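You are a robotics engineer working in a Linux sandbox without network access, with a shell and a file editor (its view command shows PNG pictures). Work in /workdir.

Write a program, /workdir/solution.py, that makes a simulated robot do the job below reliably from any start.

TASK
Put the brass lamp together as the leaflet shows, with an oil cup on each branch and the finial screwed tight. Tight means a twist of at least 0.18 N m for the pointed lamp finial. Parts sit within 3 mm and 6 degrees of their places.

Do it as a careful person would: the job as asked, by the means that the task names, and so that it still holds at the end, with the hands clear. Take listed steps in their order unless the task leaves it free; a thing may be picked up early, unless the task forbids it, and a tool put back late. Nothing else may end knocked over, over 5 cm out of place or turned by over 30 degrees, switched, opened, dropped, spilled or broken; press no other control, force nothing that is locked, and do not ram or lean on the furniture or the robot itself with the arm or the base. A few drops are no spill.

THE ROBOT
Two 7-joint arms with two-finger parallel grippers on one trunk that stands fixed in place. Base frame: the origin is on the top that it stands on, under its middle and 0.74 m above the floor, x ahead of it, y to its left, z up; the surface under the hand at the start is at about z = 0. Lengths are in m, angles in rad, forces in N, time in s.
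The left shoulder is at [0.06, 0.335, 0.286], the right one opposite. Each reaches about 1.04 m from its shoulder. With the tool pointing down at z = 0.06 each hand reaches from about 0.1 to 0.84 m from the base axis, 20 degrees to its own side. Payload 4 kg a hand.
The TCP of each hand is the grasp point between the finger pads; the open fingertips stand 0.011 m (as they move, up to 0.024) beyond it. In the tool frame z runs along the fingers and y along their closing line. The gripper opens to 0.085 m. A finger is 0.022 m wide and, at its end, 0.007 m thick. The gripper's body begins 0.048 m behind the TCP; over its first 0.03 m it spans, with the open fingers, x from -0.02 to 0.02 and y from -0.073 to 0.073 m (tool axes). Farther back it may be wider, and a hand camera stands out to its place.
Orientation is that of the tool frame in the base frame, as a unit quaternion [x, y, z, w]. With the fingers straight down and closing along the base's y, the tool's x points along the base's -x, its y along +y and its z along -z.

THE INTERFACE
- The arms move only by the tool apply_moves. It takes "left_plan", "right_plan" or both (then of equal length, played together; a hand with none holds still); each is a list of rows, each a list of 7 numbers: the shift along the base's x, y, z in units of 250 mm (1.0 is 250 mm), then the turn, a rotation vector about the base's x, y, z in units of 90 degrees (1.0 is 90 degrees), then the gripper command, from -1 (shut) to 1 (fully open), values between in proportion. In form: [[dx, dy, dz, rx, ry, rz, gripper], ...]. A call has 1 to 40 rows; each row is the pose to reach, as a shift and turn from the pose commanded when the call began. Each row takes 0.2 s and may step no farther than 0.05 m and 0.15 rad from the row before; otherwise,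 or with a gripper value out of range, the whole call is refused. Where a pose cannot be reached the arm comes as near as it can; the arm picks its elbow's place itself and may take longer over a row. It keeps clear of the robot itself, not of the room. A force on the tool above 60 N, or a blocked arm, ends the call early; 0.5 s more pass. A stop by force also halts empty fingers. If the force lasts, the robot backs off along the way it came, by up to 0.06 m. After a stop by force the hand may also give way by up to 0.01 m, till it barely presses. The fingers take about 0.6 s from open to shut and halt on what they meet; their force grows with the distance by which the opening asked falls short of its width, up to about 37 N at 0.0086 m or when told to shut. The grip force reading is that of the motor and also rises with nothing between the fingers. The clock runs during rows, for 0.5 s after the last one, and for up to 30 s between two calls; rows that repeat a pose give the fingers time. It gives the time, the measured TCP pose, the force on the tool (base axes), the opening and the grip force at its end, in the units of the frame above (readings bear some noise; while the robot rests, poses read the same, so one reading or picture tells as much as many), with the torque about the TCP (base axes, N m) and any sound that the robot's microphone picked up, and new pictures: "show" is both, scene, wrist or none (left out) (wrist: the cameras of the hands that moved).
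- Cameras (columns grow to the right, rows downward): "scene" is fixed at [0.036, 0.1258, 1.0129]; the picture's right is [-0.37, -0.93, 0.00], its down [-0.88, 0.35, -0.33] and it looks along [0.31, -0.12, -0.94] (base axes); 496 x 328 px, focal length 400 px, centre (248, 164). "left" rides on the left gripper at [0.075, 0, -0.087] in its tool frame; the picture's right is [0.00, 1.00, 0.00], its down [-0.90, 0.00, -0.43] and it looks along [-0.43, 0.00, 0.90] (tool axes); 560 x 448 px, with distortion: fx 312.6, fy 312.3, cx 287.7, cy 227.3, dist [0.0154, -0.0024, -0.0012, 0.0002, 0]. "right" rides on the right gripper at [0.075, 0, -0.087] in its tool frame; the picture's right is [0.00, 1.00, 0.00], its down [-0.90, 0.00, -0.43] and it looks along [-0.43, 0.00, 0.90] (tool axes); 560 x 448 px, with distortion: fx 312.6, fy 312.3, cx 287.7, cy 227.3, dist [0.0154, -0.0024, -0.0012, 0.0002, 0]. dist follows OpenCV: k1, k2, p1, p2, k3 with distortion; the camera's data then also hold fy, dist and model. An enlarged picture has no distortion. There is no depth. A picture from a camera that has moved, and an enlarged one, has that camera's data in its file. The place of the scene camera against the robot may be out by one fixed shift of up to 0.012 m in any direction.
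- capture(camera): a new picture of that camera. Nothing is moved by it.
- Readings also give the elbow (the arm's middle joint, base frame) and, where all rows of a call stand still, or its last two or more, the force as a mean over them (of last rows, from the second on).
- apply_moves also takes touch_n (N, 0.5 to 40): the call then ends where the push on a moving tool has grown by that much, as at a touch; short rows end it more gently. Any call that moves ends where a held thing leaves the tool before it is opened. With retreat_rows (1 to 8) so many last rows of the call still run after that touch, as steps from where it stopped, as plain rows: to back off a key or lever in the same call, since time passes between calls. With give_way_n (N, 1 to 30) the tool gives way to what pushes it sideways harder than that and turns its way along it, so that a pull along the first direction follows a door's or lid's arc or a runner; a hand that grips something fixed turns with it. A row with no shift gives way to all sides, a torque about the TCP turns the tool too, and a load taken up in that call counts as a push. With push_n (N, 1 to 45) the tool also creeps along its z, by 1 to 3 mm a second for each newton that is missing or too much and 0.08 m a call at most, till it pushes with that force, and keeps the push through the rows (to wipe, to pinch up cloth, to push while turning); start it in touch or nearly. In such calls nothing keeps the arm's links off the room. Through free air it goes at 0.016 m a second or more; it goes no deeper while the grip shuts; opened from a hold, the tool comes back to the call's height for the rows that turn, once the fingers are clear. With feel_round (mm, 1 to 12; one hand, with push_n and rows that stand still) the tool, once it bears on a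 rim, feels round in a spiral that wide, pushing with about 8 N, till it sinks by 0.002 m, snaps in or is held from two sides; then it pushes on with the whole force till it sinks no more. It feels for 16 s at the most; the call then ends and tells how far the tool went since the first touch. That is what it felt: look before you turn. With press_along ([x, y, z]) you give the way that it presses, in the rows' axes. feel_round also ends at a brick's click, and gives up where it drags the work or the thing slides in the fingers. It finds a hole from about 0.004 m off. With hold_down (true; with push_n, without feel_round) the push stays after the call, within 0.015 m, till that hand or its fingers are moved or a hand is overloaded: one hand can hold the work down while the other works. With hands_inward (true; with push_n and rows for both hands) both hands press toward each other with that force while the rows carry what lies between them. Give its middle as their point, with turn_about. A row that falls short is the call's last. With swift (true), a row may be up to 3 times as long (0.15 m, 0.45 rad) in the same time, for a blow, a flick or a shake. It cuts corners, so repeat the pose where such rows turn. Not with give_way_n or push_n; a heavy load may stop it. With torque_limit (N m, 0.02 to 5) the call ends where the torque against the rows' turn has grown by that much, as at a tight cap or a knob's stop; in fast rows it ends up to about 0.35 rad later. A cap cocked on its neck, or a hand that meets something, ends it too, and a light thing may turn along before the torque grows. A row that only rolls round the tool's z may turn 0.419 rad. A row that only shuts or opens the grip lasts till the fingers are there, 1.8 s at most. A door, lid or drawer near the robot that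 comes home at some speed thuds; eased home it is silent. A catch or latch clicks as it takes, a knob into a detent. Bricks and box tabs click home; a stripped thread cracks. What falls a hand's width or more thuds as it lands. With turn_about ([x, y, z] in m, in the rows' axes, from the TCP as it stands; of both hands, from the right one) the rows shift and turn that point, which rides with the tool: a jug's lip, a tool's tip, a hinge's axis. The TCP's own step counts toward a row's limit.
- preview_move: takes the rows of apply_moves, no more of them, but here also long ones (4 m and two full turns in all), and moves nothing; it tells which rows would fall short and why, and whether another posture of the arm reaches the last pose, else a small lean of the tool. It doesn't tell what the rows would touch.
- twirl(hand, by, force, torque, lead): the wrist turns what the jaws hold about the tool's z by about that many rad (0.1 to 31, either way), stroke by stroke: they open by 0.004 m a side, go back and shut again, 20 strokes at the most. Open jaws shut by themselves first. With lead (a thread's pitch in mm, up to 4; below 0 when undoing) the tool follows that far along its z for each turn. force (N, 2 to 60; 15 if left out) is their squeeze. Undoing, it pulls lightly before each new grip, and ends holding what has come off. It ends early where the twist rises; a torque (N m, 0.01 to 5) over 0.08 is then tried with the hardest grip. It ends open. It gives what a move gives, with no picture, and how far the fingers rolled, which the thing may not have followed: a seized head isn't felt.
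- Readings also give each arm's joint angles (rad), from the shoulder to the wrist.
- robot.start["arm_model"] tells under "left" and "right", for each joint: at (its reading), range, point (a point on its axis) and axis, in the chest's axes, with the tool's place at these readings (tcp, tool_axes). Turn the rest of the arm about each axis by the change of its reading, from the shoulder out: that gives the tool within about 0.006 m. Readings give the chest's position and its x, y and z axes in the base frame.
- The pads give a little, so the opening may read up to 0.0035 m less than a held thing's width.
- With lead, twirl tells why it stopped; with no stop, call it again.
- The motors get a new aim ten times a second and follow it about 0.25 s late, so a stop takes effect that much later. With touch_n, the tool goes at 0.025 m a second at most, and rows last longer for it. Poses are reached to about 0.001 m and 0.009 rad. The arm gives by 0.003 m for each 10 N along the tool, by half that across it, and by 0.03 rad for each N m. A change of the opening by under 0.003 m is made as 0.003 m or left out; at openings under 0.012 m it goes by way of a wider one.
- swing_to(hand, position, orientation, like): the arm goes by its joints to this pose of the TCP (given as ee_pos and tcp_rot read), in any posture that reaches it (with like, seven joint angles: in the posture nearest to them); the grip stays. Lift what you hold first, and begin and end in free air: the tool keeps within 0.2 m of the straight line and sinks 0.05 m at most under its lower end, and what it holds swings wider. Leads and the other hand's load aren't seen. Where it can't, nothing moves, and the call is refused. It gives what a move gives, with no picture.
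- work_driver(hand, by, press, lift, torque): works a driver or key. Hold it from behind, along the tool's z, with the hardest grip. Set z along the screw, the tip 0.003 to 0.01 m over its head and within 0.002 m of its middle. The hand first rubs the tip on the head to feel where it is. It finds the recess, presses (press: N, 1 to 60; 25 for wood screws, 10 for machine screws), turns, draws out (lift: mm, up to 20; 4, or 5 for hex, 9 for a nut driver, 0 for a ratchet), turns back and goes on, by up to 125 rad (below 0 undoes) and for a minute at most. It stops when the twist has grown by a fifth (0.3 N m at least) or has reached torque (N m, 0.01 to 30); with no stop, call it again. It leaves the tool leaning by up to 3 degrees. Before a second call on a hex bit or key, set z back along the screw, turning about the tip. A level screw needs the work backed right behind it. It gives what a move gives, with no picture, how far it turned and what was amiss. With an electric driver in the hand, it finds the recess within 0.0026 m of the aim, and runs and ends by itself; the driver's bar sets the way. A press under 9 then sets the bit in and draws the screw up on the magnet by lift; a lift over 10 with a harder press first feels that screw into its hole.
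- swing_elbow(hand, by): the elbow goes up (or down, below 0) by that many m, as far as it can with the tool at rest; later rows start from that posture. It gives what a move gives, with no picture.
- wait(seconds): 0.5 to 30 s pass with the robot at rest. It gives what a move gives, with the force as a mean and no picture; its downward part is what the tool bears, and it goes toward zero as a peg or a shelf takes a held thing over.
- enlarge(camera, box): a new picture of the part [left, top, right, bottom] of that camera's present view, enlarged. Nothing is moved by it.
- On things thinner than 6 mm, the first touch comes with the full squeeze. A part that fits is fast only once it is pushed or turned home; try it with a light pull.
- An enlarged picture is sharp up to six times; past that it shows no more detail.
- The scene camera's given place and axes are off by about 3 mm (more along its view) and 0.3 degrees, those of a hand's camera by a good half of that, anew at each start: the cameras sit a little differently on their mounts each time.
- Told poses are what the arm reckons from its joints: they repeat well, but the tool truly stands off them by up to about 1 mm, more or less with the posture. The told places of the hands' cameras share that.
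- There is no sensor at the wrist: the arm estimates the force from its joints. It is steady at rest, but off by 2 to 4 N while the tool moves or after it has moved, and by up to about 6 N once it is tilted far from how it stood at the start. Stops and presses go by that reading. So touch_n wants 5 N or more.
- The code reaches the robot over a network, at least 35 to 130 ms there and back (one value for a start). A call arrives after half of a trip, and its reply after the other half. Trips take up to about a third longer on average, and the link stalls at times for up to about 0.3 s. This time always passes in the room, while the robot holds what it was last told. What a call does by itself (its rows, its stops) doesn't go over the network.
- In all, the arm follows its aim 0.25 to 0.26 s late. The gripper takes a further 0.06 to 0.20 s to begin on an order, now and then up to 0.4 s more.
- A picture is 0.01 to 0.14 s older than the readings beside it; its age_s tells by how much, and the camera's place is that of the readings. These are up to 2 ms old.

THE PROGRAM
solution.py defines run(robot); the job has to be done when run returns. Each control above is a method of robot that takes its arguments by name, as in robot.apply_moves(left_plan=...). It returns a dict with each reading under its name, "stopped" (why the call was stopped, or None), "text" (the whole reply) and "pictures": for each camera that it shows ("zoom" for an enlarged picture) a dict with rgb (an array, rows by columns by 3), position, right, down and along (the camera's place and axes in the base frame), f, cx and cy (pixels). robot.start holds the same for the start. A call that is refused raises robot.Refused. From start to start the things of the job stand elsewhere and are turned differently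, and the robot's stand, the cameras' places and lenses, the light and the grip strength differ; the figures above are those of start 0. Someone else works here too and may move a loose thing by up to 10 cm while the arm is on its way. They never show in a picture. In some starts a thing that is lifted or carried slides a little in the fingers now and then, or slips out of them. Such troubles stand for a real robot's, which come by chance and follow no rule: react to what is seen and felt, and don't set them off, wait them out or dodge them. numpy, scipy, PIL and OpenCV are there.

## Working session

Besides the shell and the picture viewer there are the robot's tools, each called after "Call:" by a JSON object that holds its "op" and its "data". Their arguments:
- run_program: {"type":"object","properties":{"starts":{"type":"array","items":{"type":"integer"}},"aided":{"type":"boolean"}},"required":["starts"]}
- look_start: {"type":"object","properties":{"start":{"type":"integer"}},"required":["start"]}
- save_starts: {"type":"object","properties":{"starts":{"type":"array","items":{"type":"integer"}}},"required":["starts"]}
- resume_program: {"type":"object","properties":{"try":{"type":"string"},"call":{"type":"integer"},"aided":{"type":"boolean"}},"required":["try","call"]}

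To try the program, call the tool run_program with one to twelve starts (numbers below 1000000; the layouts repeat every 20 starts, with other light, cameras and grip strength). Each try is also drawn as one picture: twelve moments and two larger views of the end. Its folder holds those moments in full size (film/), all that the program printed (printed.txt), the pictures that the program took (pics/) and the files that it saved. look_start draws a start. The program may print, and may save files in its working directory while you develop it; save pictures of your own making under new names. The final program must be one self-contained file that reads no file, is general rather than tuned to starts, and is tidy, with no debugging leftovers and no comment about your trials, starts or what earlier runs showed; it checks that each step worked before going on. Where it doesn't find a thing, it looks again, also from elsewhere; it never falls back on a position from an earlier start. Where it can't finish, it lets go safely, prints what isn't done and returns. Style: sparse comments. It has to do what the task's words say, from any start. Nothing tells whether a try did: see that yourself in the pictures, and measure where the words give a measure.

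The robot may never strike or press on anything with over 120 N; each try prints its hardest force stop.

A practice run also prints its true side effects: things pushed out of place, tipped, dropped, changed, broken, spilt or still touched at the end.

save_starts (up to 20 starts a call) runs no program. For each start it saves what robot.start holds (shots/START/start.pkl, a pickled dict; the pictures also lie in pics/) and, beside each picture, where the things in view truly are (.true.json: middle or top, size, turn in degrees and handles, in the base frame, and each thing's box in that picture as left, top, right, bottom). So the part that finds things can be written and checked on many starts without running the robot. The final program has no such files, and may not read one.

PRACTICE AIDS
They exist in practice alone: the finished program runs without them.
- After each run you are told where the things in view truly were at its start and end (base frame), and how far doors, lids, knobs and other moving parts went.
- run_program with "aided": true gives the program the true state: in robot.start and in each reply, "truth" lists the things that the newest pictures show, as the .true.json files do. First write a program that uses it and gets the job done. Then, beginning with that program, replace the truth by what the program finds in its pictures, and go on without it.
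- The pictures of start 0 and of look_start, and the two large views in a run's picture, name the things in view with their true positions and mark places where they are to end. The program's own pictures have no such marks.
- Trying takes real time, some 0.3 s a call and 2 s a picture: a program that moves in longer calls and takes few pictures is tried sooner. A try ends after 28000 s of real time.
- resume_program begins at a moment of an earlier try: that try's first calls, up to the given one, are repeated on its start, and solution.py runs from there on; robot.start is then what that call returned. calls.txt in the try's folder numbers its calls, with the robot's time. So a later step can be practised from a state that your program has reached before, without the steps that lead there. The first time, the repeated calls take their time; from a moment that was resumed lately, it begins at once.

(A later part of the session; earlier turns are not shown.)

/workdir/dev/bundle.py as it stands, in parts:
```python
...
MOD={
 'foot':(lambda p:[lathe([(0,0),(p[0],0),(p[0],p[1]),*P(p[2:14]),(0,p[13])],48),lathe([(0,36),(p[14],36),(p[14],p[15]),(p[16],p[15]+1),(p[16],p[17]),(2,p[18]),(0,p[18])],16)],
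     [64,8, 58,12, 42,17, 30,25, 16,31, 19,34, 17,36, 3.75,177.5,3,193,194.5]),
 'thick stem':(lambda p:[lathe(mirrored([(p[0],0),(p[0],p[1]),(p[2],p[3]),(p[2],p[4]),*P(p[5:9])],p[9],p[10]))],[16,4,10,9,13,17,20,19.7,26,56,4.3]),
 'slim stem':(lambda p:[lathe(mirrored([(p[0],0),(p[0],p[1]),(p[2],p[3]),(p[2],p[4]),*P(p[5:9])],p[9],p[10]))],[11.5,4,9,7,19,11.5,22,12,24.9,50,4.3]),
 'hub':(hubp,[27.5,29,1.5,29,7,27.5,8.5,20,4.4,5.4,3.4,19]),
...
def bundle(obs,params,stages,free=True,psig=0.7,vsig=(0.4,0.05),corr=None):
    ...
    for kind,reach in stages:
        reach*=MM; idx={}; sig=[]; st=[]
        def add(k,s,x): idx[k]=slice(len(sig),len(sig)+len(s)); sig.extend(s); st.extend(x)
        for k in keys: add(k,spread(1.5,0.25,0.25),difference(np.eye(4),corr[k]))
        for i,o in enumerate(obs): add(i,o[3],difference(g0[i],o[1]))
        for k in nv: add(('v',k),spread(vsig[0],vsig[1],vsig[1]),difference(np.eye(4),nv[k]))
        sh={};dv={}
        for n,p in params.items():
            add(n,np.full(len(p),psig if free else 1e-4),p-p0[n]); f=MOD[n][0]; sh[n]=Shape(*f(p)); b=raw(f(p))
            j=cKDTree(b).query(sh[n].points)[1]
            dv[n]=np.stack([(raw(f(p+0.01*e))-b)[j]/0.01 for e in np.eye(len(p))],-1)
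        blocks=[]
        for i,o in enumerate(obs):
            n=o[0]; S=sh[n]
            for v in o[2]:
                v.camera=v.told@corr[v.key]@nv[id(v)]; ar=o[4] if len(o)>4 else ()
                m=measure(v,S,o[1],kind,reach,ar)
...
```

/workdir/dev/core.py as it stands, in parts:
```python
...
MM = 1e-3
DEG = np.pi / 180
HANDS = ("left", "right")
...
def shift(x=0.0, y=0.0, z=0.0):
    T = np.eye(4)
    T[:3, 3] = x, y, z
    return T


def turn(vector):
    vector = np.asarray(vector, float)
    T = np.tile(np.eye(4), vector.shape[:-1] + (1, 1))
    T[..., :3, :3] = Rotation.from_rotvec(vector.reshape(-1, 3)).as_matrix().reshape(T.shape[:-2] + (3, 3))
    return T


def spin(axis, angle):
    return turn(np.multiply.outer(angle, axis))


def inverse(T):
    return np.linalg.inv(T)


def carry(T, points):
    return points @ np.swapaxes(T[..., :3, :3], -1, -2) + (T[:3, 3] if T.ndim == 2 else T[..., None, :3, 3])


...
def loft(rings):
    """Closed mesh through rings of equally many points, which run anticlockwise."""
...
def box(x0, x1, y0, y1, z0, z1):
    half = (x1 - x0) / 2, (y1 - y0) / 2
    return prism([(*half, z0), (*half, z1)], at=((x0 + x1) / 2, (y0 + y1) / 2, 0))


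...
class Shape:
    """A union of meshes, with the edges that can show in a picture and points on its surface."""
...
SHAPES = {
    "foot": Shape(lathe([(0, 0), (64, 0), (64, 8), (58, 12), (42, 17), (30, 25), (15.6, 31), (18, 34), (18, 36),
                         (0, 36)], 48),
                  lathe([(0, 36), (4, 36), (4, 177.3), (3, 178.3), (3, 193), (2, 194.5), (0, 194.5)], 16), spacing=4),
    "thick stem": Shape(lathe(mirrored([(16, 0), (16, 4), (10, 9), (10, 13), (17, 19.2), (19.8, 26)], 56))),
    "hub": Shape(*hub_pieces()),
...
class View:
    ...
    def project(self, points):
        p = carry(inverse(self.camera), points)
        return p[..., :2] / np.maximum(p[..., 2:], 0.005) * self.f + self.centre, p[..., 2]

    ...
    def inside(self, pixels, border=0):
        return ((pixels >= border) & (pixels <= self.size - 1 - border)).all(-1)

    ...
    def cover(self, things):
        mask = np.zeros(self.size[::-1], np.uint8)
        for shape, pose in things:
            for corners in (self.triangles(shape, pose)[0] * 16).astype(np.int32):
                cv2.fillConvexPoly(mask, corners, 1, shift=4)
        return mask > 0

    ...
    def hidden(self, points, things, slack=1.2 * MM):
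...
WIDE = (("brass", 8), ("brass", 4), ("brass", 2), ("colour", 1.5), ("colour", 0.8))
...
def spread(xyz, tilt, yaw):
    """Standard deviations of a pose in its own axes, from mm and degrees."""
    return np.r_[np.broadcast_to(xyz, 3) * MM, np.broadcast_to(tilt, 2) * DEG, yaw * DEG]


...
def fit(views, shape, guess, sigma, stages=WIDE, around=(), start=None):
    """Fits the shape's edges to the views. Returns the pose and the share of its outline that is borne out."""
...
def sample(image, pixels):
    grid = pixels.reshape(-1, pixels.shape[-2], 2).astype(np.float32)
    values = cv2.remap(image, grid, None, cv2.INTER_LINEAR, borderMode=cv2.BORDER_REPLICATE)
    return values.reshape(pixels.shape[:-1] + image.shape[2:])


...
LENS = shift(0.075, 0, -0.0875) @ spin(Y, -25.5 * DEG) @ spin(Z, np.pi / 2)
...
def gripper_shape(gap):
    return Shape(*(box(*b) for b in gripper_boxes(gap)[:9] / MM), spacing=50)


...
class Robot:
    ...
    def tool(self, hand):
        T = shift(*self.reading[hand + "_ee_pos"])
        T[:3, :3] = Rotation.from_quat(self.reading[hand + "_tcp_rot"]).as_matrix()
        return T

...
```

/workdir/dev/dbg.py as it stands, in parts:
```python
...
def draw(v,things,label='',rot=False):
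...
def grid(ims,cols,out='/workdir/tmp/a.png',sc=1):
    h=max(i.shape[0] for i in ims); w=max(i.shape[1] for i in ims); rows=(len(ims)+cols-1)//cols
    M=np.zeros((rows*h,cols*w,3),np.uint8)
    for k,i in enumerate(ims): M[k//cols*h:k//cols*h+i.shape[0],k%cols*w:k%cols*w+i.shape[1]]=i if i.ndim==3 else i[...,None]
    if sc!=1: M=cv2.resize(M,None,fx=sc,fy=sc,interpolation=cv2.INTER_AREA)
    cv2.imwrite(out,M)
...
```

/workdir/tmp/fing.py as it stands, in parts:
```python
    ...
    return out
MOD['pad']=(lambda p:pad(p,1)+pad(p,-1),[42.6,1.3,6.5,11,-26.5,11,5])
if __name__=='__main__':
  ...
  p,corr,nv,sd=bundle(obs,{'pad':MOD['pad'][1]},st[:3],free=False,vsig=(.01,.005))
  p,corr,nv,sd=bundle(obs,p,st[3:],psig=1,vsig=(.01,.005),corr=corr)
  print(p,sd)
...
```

View /workdir/tmp/a.png

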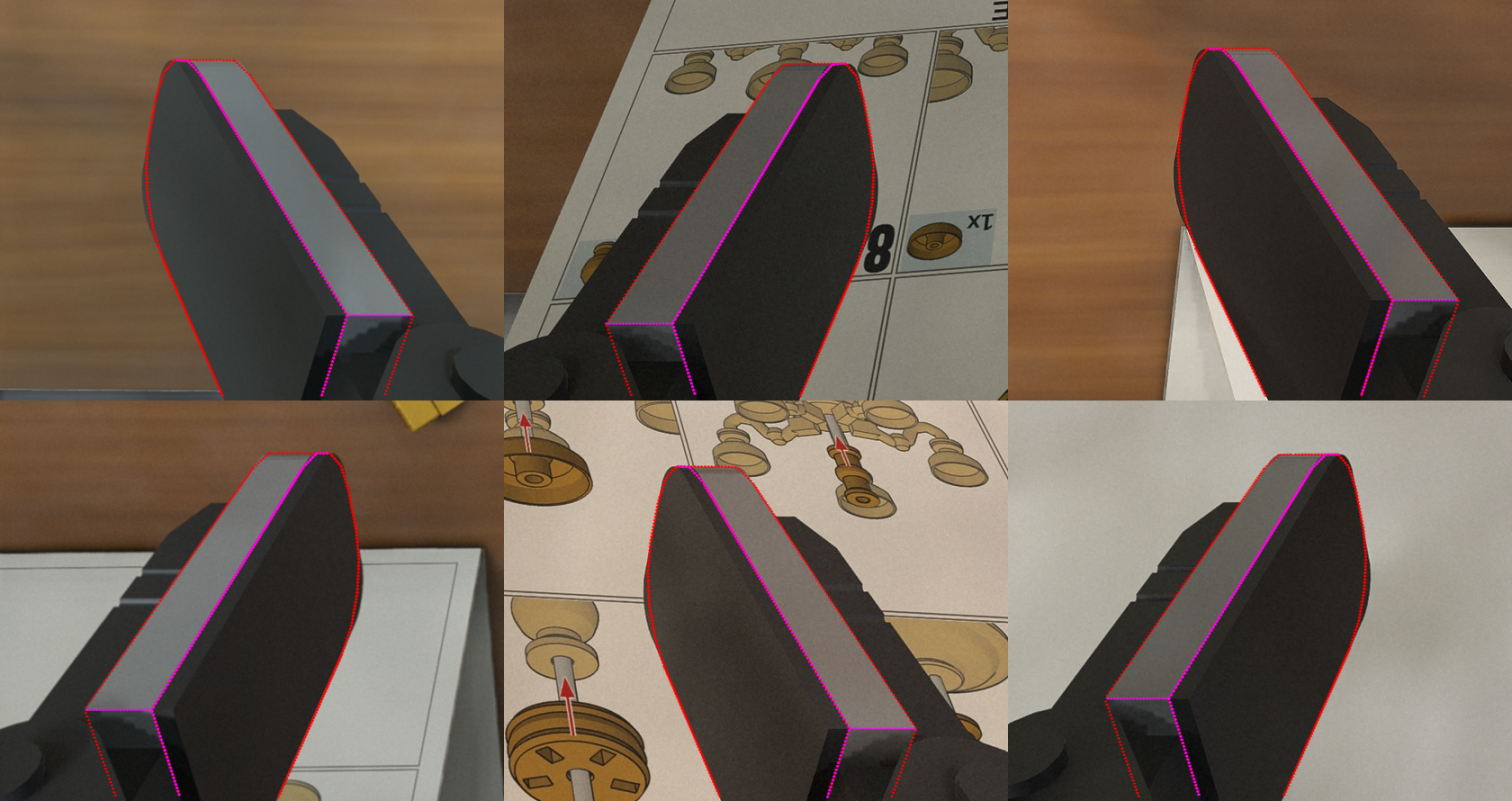

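```bash
cd /workdir; sed -i 's/np.full(len(p),psig if free else 1e-4)/np.broadcast_to(psig if free else 1e-4,len(p))/' dev/bundle.py
sed -i 's/\[42.6,1.3,6.5,11,-26.5,11,5\]/[42.6,1.4,6.4,11,-26.5,11,5]/; s/p,corr,nv,sd=bundle(obs,p,st\[3:\],psig=1,/p,corr,nv,sd=bundle(obs,p,st[3:6],free=False,vsig=(.01,.005),corr=corr)\n  p,corr,nv,sd=bundle(obs,p,st[5:]+st[-1:],psig=np.array([.001,.2,.3,.001,.5,.5,.5]),/' tmp/fing.py; python tmp/fing.py
```

```text
{'pad': array([ 42.6  ,   1.544,   6.58 ,  10.998, -26.584,  10.84 ,   4.814])} {'pad': array([0.001, 0.004, 0.005, 0.001, 0.274, 0.274, 0.022])}
(1, 'left') [ 0.8  -0.7   1.26 -0.03 -0.08 -0.15]
(1, 'right') [-1.03 -0.15  2.8   0.01 -0.01  0.11]
(2, 'left') [-1.8  -1.06  2.39 -0.07 -0.01  0.07]
(2, 'right') [ 0.24  1.43 -4.31  0.12  0.07  0.13]
(6, 'left') [-1.8   0.6   1.7   0.05 -0.02  0.03]
(6, 'right') [-1.63 -0.56 -3.1   0.11  0.02  0.17]
(10, 'left') [-0.71  0.28  2.71 -0.02  0.01  0.13]
(10, 'right') [ 0.25  1.76 -3.37 -0.01 -0.13 -0.07]
(13, 'left') [-1.94  0.62  1.19  0.   -0.07 -0.02]
(13, 'right') [ 1.59 -1.48  2.34 -0.21 -0.17 -0.19]
(19, 'left') [-0.15 -0.74  0.05  0.05 -0.09 -0.04]
(19, 'right') [ 0.63 -0.24 -1.32  0.08  0.05  0.1 ]
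```

View /workdir/tmp/a.png

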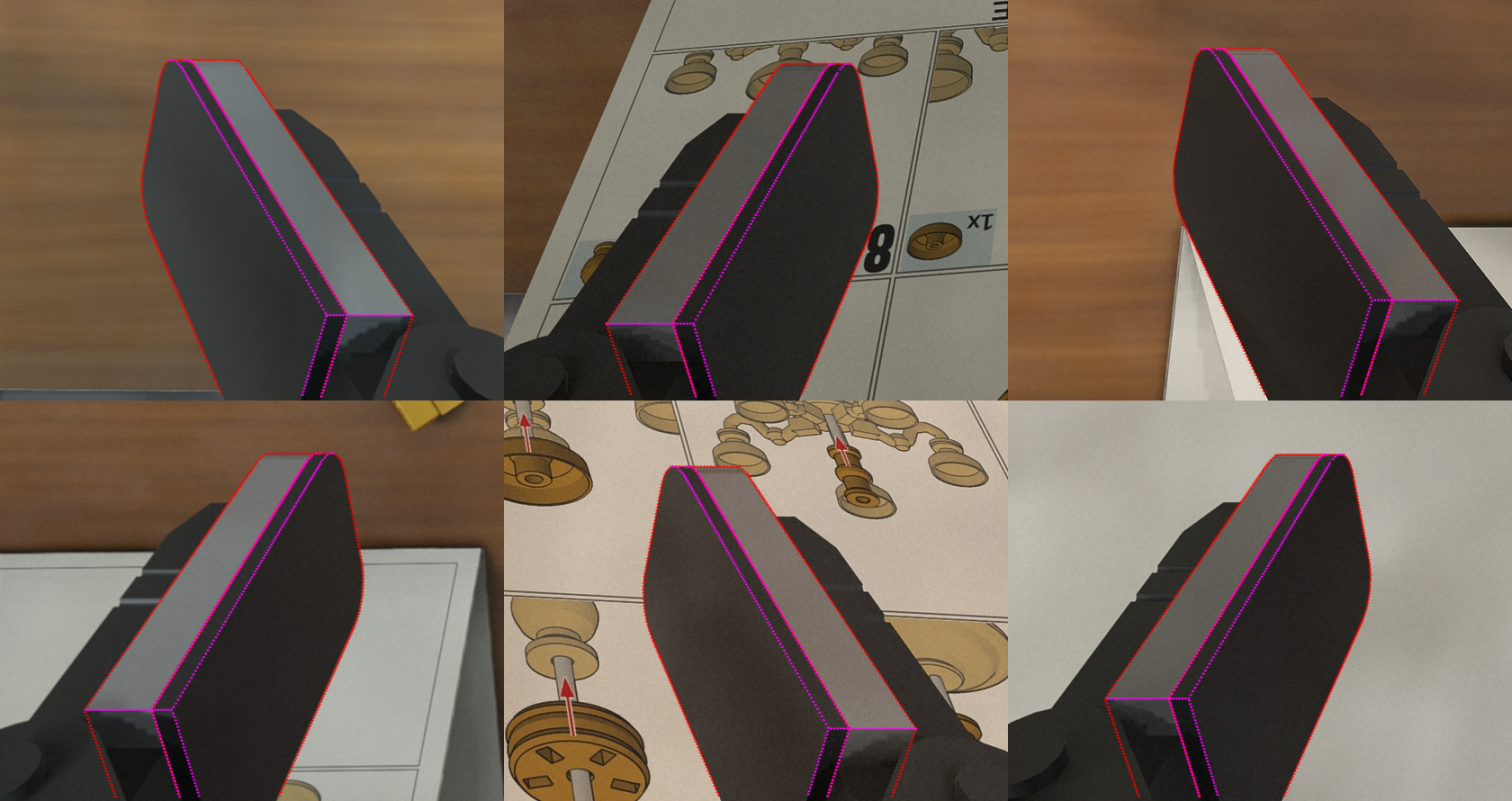

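```bash
cd /workdir; cat > tmp/t.py <<'E'
import sys,json; sys.path.insert(0,'/workdir/dev')
from dbg import *
p,corr=pickle.load(open('tmp/fing.pkl','rb'))
NM={'small oil cup':'cup','five-slot lamp hub':'hub','wide oil bowl':'bowl','thick lamp stem':'thick stem','slim lamp stem':'slim stem','lamp foot':'foot'}
for s in (1,2,6,10,13,19):
    d=pickle.load(open(f'runs/008_start{s}/data.pkl','rb'))
    th=json.load(open(f'shots/{s}/pics/000_scene.true.json'))['things']
    for h in HANDS:
      res=[]
      for mode in (0,1,2):
        E=[]
        for n,v in d:
            if n=='finger' or v.hand!=h: continue
            if mode==0: v.camera=v.told@corr[s,h]
            if mode==1: v.camera=v.tool@LENS@corr[s,h]
            if mode==2:
                m=LENS[:3,3]; o=(inverse(v.tool)@v.told)[:3,3]-m
                v.camera=v.tool@turn(np.cross(m,o)/(m@m))@LENS@corr[s,h]
            for t in th:
                if t['name'] not in NM or (n=='full')!=(t['name']=='lamp foot'): continue
                S=SHAPES[NM[t['name']]]; T=shift(*t['centre'][:2],t['foot_top_z'][0])@spin(Z,t['yaw']*DEG)
                px=v.project(carry(T,S.middle[None]*0))[0][0]
                if np.abs(px-v.size/2).max()>(110 if n=='zoom' else 170): continue
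                P,sc=fit([v],S,T,spread([6,6,.3],.3,1),WIDE[1:])
                if sc>0.4: E.append((P[:3,3]-T[:3,3])[:2]*1e3)
        E=np.array(E); res.append(f"{np.median(E,0).round(1)} {np.median(abs(E-np.median(E,0)),0).round(1)}" if len(E) else '-')
      print(s,h,len(E),' | '.join(res))
E
python tmp/t.py
```

```text
1 left 2 [-0.5  0.1] [0.2 0.1] | [ 0.5 -0.3] [0.2 0.2] | [3.3 1. ] [0.4 0.1]
1 right 24 [0.4 0.6] [0.1 0.3] | [-0.1  0. ] [0.3 0.4] | [-0.7 -0.6] [0.5 0.7]
2 left 3 [-0.3  0.2] [0.3 0.4] | [-1.   0.8] [0.1 0.3] | [-3.3  2.7] [0.7 0. ]
2 right 17 [-0.8  0.3] [0.3 0.2] | [ 0.4 -0.4] [0.4 0.2] | [ 2.1 -0.5] [0.4 0.2]
6 left 2 [ 1.2 -1.2] [0.2 0.1] | [ 1.8 -1. ] [0.1 0.1] | [4.2 0.9] [0.3 0.3]
6 right 22 [0.6 0.9] [0.3 0.2] | [ 0.5 -0.1] [0.3 0.4] | [-1.8 -0.7] [1.  0.2]
10 left 3 [-0.2 -1. ] [0.6 0. ] | [ 0.9 -0.2] [0.1 0.1] | [0.2 2.8] [0.3 0.7]
10 right 26 [-1.   0.2] [0.2 0.2] | [-0.  -0.6] [0.5 0.3] | [ 0.6 -1.3] [0.6 0.5]
13 left 0 - | - | -
13 right 12 [-0.3 -0.7] [0.3 0.1] | [ 0.5 -0.1] [0.3 0.1] | [-0.1  1. ] [1.  0.3]
19 left 6 [0.7 1.2] [0.  0.3] | [0.4 0.4] [0.2 0.2] | [-3.6 -1.5] [0.3 0.7]
19 right 21 [-0.3  0.1] [0.2 0.2] | [0.4 0.1] [0.2 0.2] | [0.7 1. ] [0.4 0.5]
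```

```bash
cd /workdir; cat > tmp/t.py <<'E'
import sys,json; sys.path.insert(0,'/workdir/dev')
from dbg import *
ims=[]
for s in (10,):
    d=pickle.load(open(f'runs/008_start{s}/data.pkl','rb'))
    for n,v in d:
        if n=='full': ims.append(cv2.rotate(v.rgb[:,:,::-1],cv2.ROTATE_180))
grid(ims,4,sc=0.8)
E
python tmp/t.py
```

```text
(no output)
```

View /workdir/tmp/a.png

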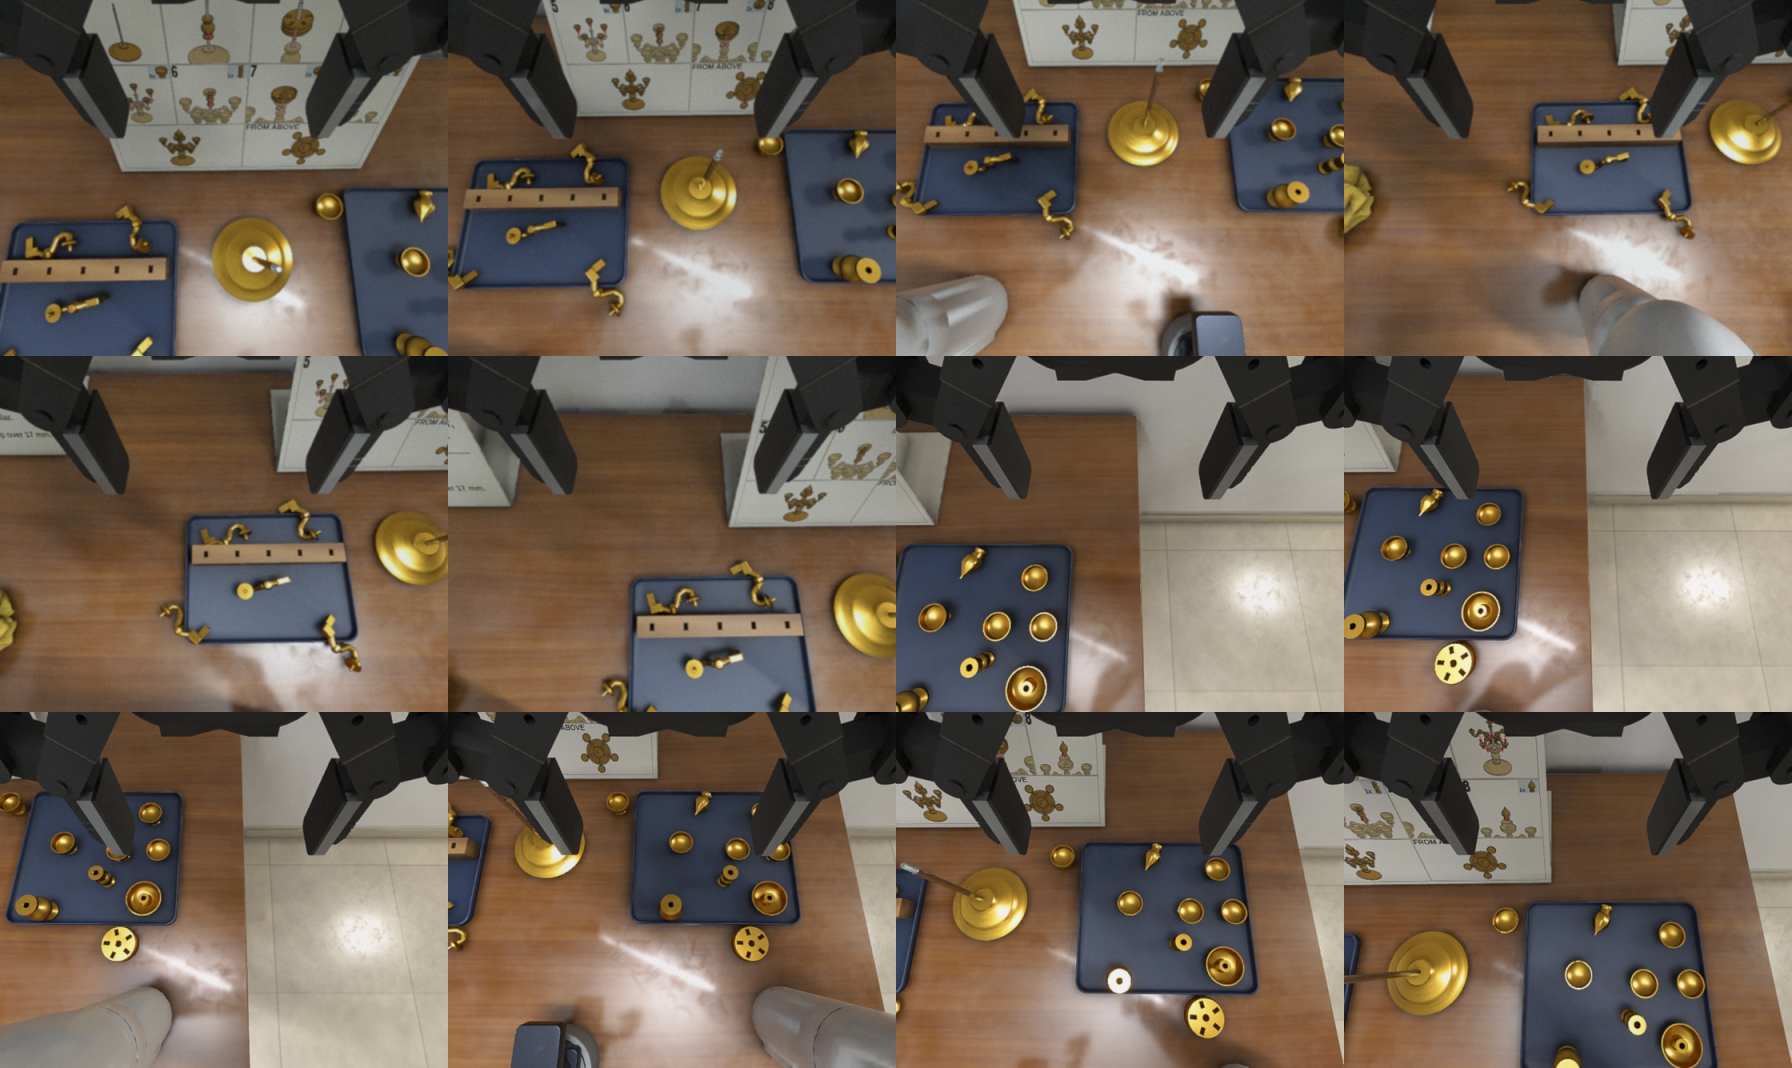

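```bash
cd /workdir; cat >> dev/dbg.py <<'E'
def load8(s):
    p,corr=pickle.load(open('/workdir/tmp/fing.pkl','rb'))
    d=pickle.load(open(f'/workdir/runs/008_start{s}/data.pkl','rb'))
    for n,v in d:
        v.camera=v.tool@LENS@corr[s,v.hand]; v.hiding=[(gripper_shape(v.gap),v.tool)]
    return [v for n,v in d if n=='full'],[v for n,v in d if n=='zoom']
def truth(s):
    import json
    return json.load(open(f'/workdir/shots/{s%20}/pics/000_scene.true.json'))['things']
E
cat > tmp/t.py <<'E'
import sys,json; sys.path.insert(0,'/workdir/dev')
from dbg import *
ims=[]
for s in (1,2,6,13):
    full,zoom=load8(s)
    xs=np.arange(0.7,-0.05,-0.002); ys=np.arange(0.8,-0.8,-0.002)
    P=np.stack([*np.meshgrid(xs,ys,indexing='ij'),np.full((len(xs),len(ys)),0.010)],-1)
    st=[]
    for v in full:
        px,d=v.project(P.reshape(-1,3)); px=px.reshape(len(xs),len(ys),2)
        hid=cv2.dilate(v.cover(v.hiding).astype(np.uint8),np.ones((9,9)))
        ok=v.inside(px,1)&(sample(hid,px)==0)
        st.append(np.where(ok[...,None],sample(v.rgb,px),np.nan))
    m=np.nan_to_num(np.nanmedian(np.array(st,np.float32),0)).astype(np.uint8)[:,:,::-1].copy()
    for x in np.arange(0,.7,.1): cv2.putText(m,f'{x:.1f}',(0,int((.7-x)/.002)),0,.4,(0,255,0))
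    for y in np.arange(-.7,.8,.1): cv2.putText(m,f'{y:.1f}',(int((.8-y)/.002)-10,370),0,.4,(0,255,0))
    ims.append(m)
grid(ims,2)
import glob
names={}
for f in glob.glob('shots/*/pics/*.true.json'):
    for t in json.load(open(f))['things']: names.setdefault(t['name'],[]).append(t)
for n,l in names.items():
    if 'lamp' not in n and 'oil' not in n: print(n,len(l),l[0])
E
python tmp/t.py 2>&1 | grep -v Warn
```

```text
  m=np.nan_to_num(np.nanmedian(np.array(st,np.float32),0)).astype(np.uint8)[:,:,::-1].copy()
brass parts tray 3 {'name': 'brass parts tray', 'centre': [0.283, -0.472, 0.007], 'size': [0.29, 0.26, 0.014], 'yaw': -90.0, 'tilt': 0, 'foot_top_z': [0.0, 0.014], 'box': [266, 54, 366, 143]}
branch tray 3 {'name': 'branch tray', 'centre': [0.259, 0.077, 0.017], 'size': [0.27, 0.21, 0.034], 'yaw': -90.0, 'tilt': 0, 'foot_top_z': [0.0, 0.034], 'box': [137, 128, 229, 210]}
```

View /workdir/tmp/a.png

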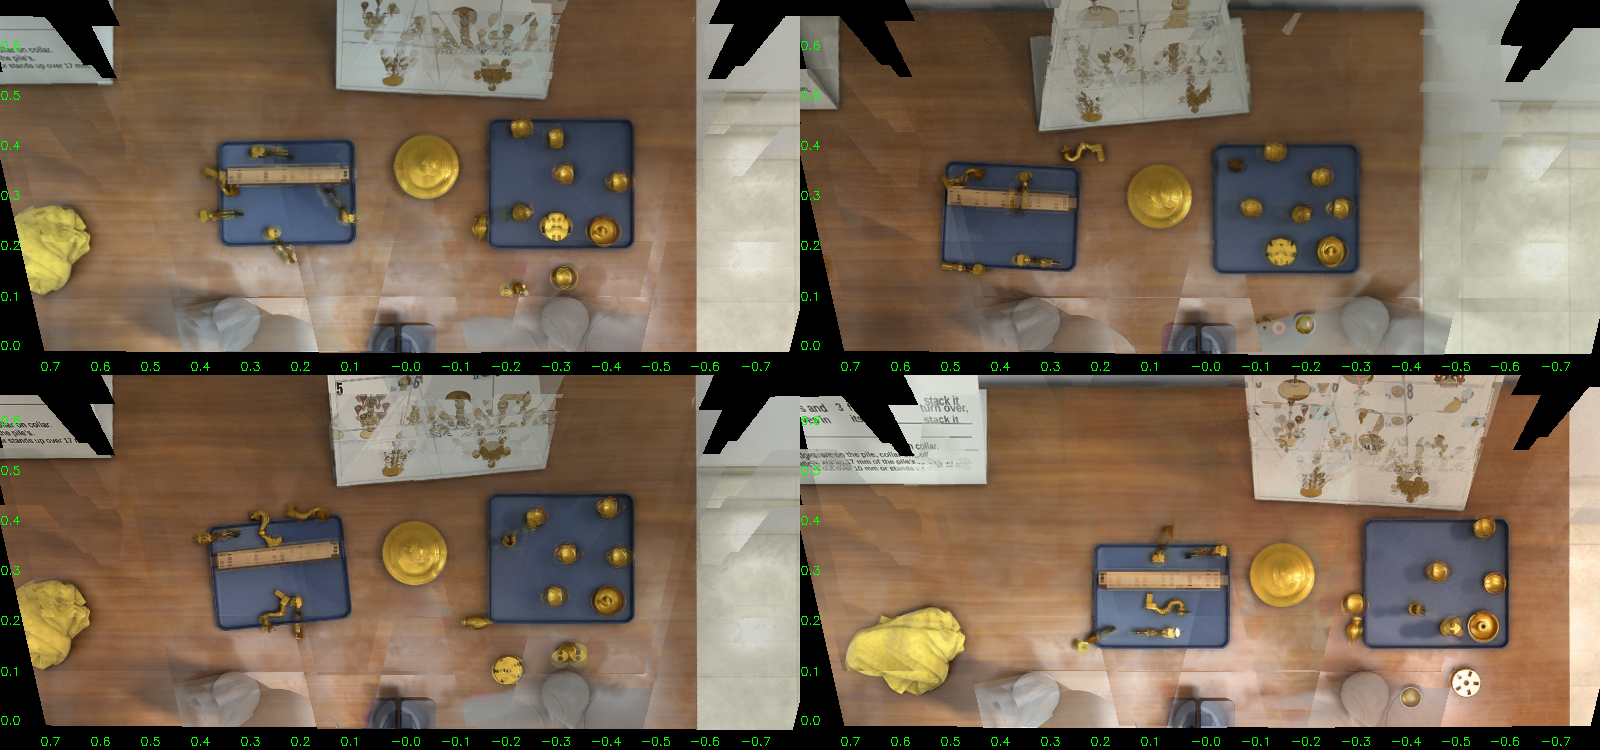

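```bash
cd /workdir; cat > tmp/t.py <<'E'
import sys,json,warnings; sys.path.insert(0,'/workdir/dev'); warnings.simplefilter('ignore')
from bundle import *
def stack(full,P):
    st=[]
    for v in full:
        px,d=v.project(P.reshape(-1,3)); px=px.reshape(*P.shape[:2],2)
        if 'h' not in v.cache: v.cache['h']=cv2.dilate(v.cover(v.hiding).astype(np.uint8),np.ones((9,9)))
        ok=v.inside(px,1)&(sample(v.cache['h'],px)==0)
        st.append(np.where(ok[...,None],sample(v.rgb,px),np.nan))
    return np.array(st,np.float32)
def tray(hx,hy,R,t,H,b,fl):
    def ring(i,z):
        a=np.radians([0,22.5,45,67.5,90]); q=np.c_[hx-R+(R-i)*np.cos(a),hy-R+(R-i)*np.sin(a)]
        q=np.r_[q,q[::-1]*[-1,1]]; q=np.r_[q,-q]; return np.c_[q,np.full(len(q),z)]
    return loft([ring(0,0)*[0,0,1],ring(b,0),ring(0,H),ring(t,H),ring(t+b,fl),ring(0,fl)*[0,0,1]])
MOD['ptray']=(lambda p:[tray(*p)],[130,145,15,4,14,1,4])
MOD['btray']=(lambda p:[tray(*p[:7]),box(p[7],p[8],-p[9],p[9],4,p[10])],[105,135,15,4,14,1,4,20,50,122,34])
obs=[]
for s in (1,2,6,10,13,19):
    full,zoom=load8(s)
    xs=np.arange(0.06,0.6,0.002); ys=np.arange(-0.8,0.8,0.002)
    P=np.stack([*np.meshgrid(xs,ys,indexing='ij'),np.full((len(xs),len(ys)),0.010)],-1)
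    m=np.nan_to_num(np.nanmedian(stack(full,P),0))
    blue=(np.log(m[...,2]+8)-np.log(m[...,0]+8)>0.15).astype(np.uint8)
    blue=cv2.morphologyEx(cv2.morphologyEx(blue,cv2.MORPH_OPEN,np.ones((4,4))),cv2.MORPH_CLOSE,np.ones((29,29)))
    lab,n=ndimage.label(blue); area=np.bincount(lab.ravel())[1:]
    for name,i in zip(('ptray','btray'),np.argsort(-area)):
        c,sz,a=cv2.minAreaRect(P[lab==i+1][:,:2].astype(np.float32)); a=(a+45)%90-45
        for v in full: v.key=(s,v.hand); v.told=v.camera.copy()
        vs=[v for v in full if v.inside(v.project(np.array([[*c,0]]))[0],40)[0]]
        obs.append([name,shift(*c)@spin(Z,a*DEG),vs,spread([4,4,.1],.05,2)]); print(s,name,np.round(c,3),np.round(sz,3),round(a,1))
    if s==1:
      for ang in range(10,50,4):
        u=np.arange(0.02,0.25,0.001); y=np.arange(-0.2,0.05,0.001); U,Yy=np.meshgrid(u,y,indexing='ij')
        Q=np.stack([0.503+(Yy+0.075)*0.047+U*np.sin(ang*DEG),Yy,U*np.cos(ang*DEG)],-1)
        g=stack([v for v in full if v.hand=='left'],Q)[...,2]; print(ang,np.nanmean(np.nanstd(g,0)).round(2),end='; ')
params={n:MOD[n][1] for n in('ptray','btray')}
p,corr,nv,sd=bundle(obs,params,[('colour',x) for x in (12,8,5,4,3,3)],psig=4)
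print(p)
grid([draw(o[2][1],[(Shape(*MOD[o[0]][0](p[o[0]])),o[1])],rot=True) for o in obs[:6]],3)
E
python tmp/t.py 2>&1 | grep -v Warn
```

```text
1 ptray [ 0.335 -0.319] [0.29  0.258] 0.0
1 btray [0.317 0.228] [0.209 0.27 ] 0.8
10 8.03; 14 7.02; 18 5.99; 22 4.86; 26 4.03; 30 3.3; 34 2.38; 38 1.68; 42 2.08; 46 2.83; 2 ptray [ 0.285 -0.17 ] [0.288 0.258] 0.0
2 btray [0.27  0.382] [0.27  0.209] -2.8
6 ptray [ 0.335 -0.32 ] [0.258 0.288] 0.0
6 btray [0.308 0.243] [0.209 0.27 ] 5.4
10 ptray [ 0.336 -0.231] [0.289 0.258] -0.5
10 btray [0.307 0.323] [0.209 0.269] 0.7
13 ptray [0.26 0.08] [0.268 0.208] 0.0
13 btray [ 0.285 -0.463] [0.258 0.254] 0.0
19 ptray [ 0.286 -0.17 ] [0.288 0.256] 0.0
19 btray [0.212 0.365] [0.256 0.109] -1.1
{'ptray': array([129.31 , 144.645,  17.296,  -0.348,   1.54 ,  -0.02 ,   2.821]), 'btray': array([104.345, 134.547,  17.526,  -0.105,   4.833,   0.164,   7.357,  16.093,  46.482, 122.121,  30.617])}
```

View /workdir/tmp/a.png

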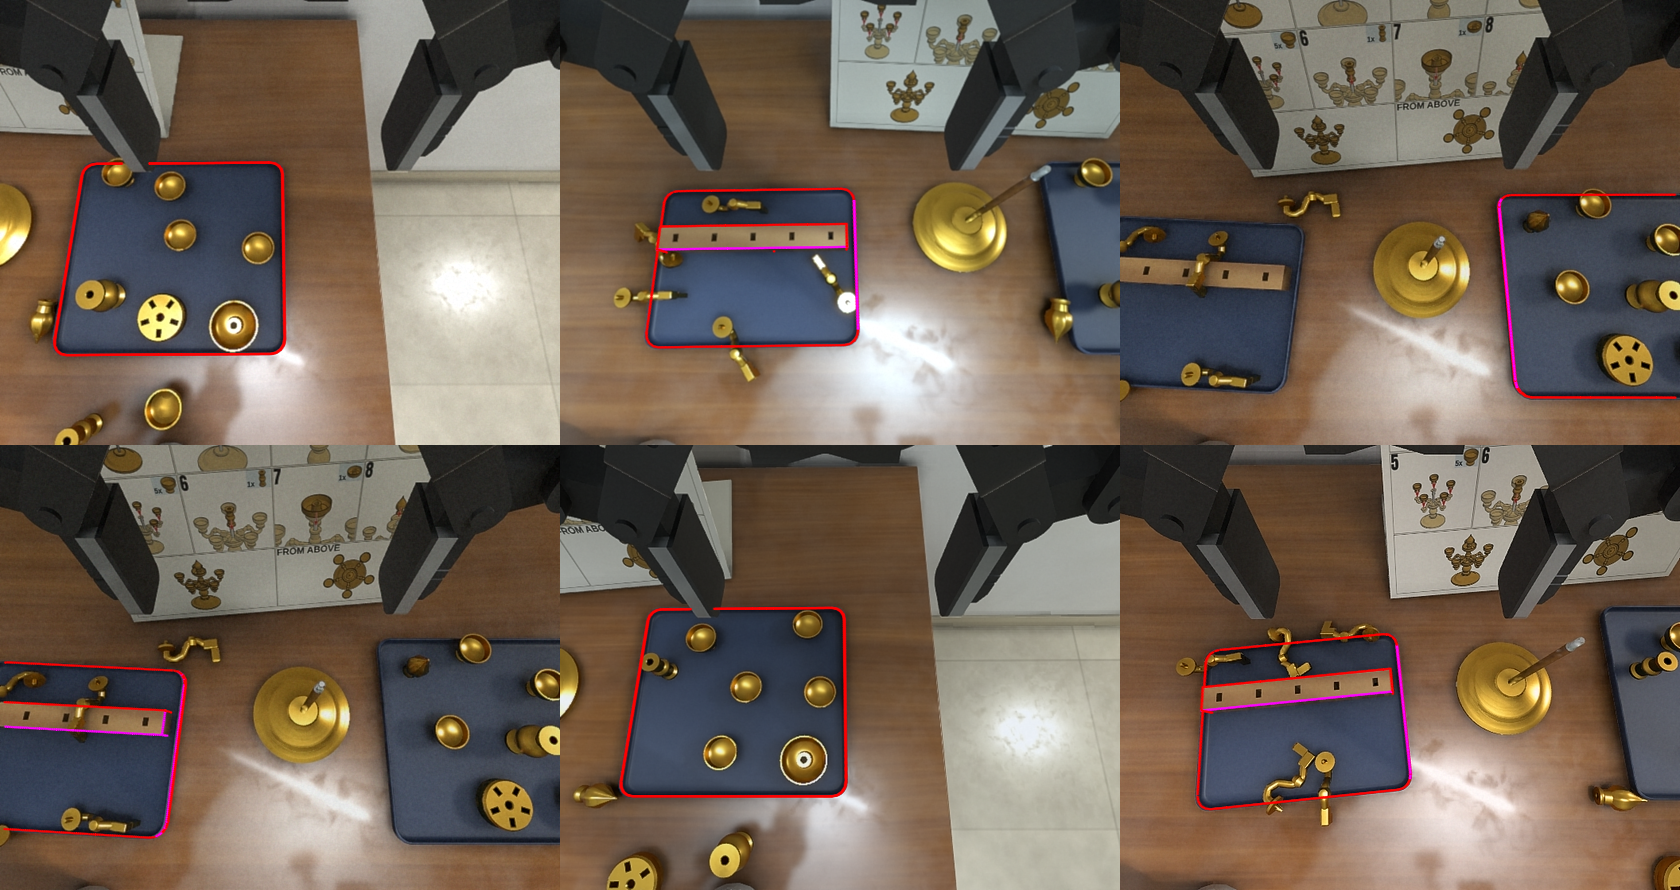

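```bash
cd /workdir; cat > tmp/t2.py <<'E'
exec(open('tmp/t.py').read().split('def tray')[0])
ims=[]
for s in (13,19):
    full,zoom=load8(s)
    xs=np.arange(0.55,0.0,-0.002); ys=np.arange(0.7,-0.7,-0.002)
    P=np.stack([*np.meshgrid(xs,ys,indexing='ij'),np.full((len(xs),len(ys)),0.010)],-1)
    m=np.nan_to_num(np.nanmedian(stack(full,P),0))
    ims+=[m.astype(np.uint8)[:,:,::-1],np.clip(128+200*(np.log(m[...,2]+8)-np.log(m[...,0]+8)),0,255).astype(np.uint8)]
grid(ims,2,'tmp/b.png')
E
python tmp/t2.py
```

```text
(no output)
```

View /workdir/tmp/b.png

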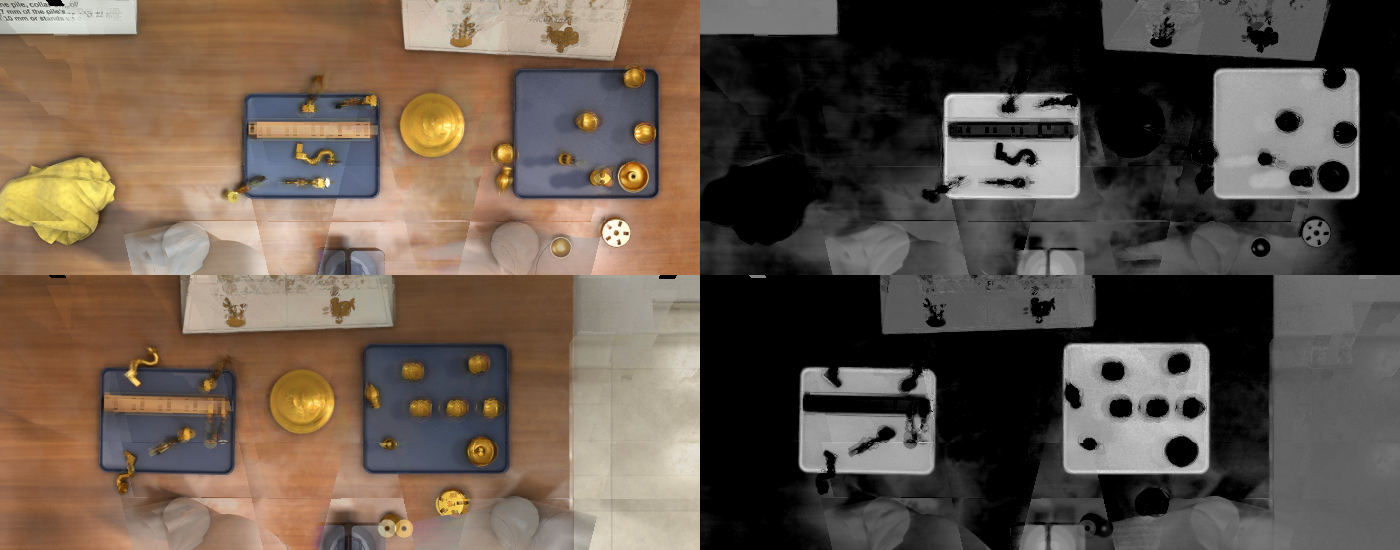

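```bash
cd /workdir; cat > tmp/t2.py <<'E'
import sys,json,warnings; sys.path.insert(0,'/workdir/dev'); warnings.simplefilter('ignore')
from dbg import *
F=lambda c:(lambda l:np.stack([1.6*l[...,1]-.6*l[...,0]-l[...,2],l[...,2]-l[...,0]],-1))(np.log(c+8.))
for s in (1,2,6,10,13,19):
    full,zoom=load8(s); t=[t for t in truth(s) if t['name']=='lamp foot'][0]
    for h in HANDS:
        W=[];B=[];G=[]
        for v in full:
            if v.hand!=h: continue
            a=np.arange(0,6.28,.1); c=np.array(t['centre'])*[1,1,0]
            for L,r,z in ((W,.08,0),(B,.05,.014)):
                P=c+np.c_[r*np.cos(a),r*np.sin(a),0*a+z]; px=v.project(P)[0]; ok=v.inside(px,2)&~v.hidden(P,v.hiding)
                L+=list(sample(v.rgb,px)[ok])
            P=carry(v.tool,np.array([[11,sg*46.7,z] for sg in(1,-1) for z in range(-20,2,2)])*MM); G+=list(sample(v.rgb,v.project(P)[0]))
        if W and B: print(s,h,'wood',np.median(F(np.array(W)),0).round(2),np.percentile(F(np.array(W))[:,0],90).round(2),'brass',np.percentile(F(np.array(B))[:,0],[10,50]).round(2),'grey',np.median(F(np.array(G)),0).round(2),np.median(G,0))
E
python tmp/t2.py
```

```text
1 left wood [ 0.13 -0.49] 0.18 brass [0.68 0.78] grey [0.03 0.09] [102.5 110.  112. ]
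1 right wood [ 0.15 -0.65] 0.2 brass [0.53 0.75] grey [ 0.03 -0.02] [100.  100.5  98. ]
2 left wood [ 0.13 -0.6 ] 0.2 brass [0.6  0.81] grey [ 0.04 -0.07] [93.  91.  85.5]
2 right wood [ 0.2  -0.68] 0.27 brass [0.56 0.75] grey [ 0.06 -0.01] [92. 95. 89.]
6 left wood [ 0.11 -0.62] 0.17 brass [0.65 0.79] grey [ 0.02 -0.07] [108. 105. 101.]
6 right wood [ 0.15 -0.61] 0.19 brass [0.53 0.76] grey [0.04 0.01] [94. 97. 94.]
10 left wood [ 0.13 -0.57] 0.19 brass [0.55 0.78] grey [ 0.03 -0.02] [95. 96. 92.]
10 right wood [ 0.16 -0.71] 0.23 brass [0.52 0.72] grey [ 0.03 -0.06] [94. 92. 88.]
13 left wood [ 0.11 -0.49] 0.16 brass [0.55 0.74] grey [0.02 0.02] [124.5 128.5 128. ]
13 right wood [ 0.12 -0.73] 0.19 brass [0.46 0.76] grey [ 0.02 -0.15] [124. 113. 105.]
19 left wood [ 0.11 -0.7 ] 0.18 brass [0.56 0.79] grey [ 0.03 -0.19] [111.  99.  88.]
19 right wood [ 0.17 -0.7 ] 0.25 brass [0.49 0.74] grey [ 0.04 -0.06] [94. 92. 87.]
```

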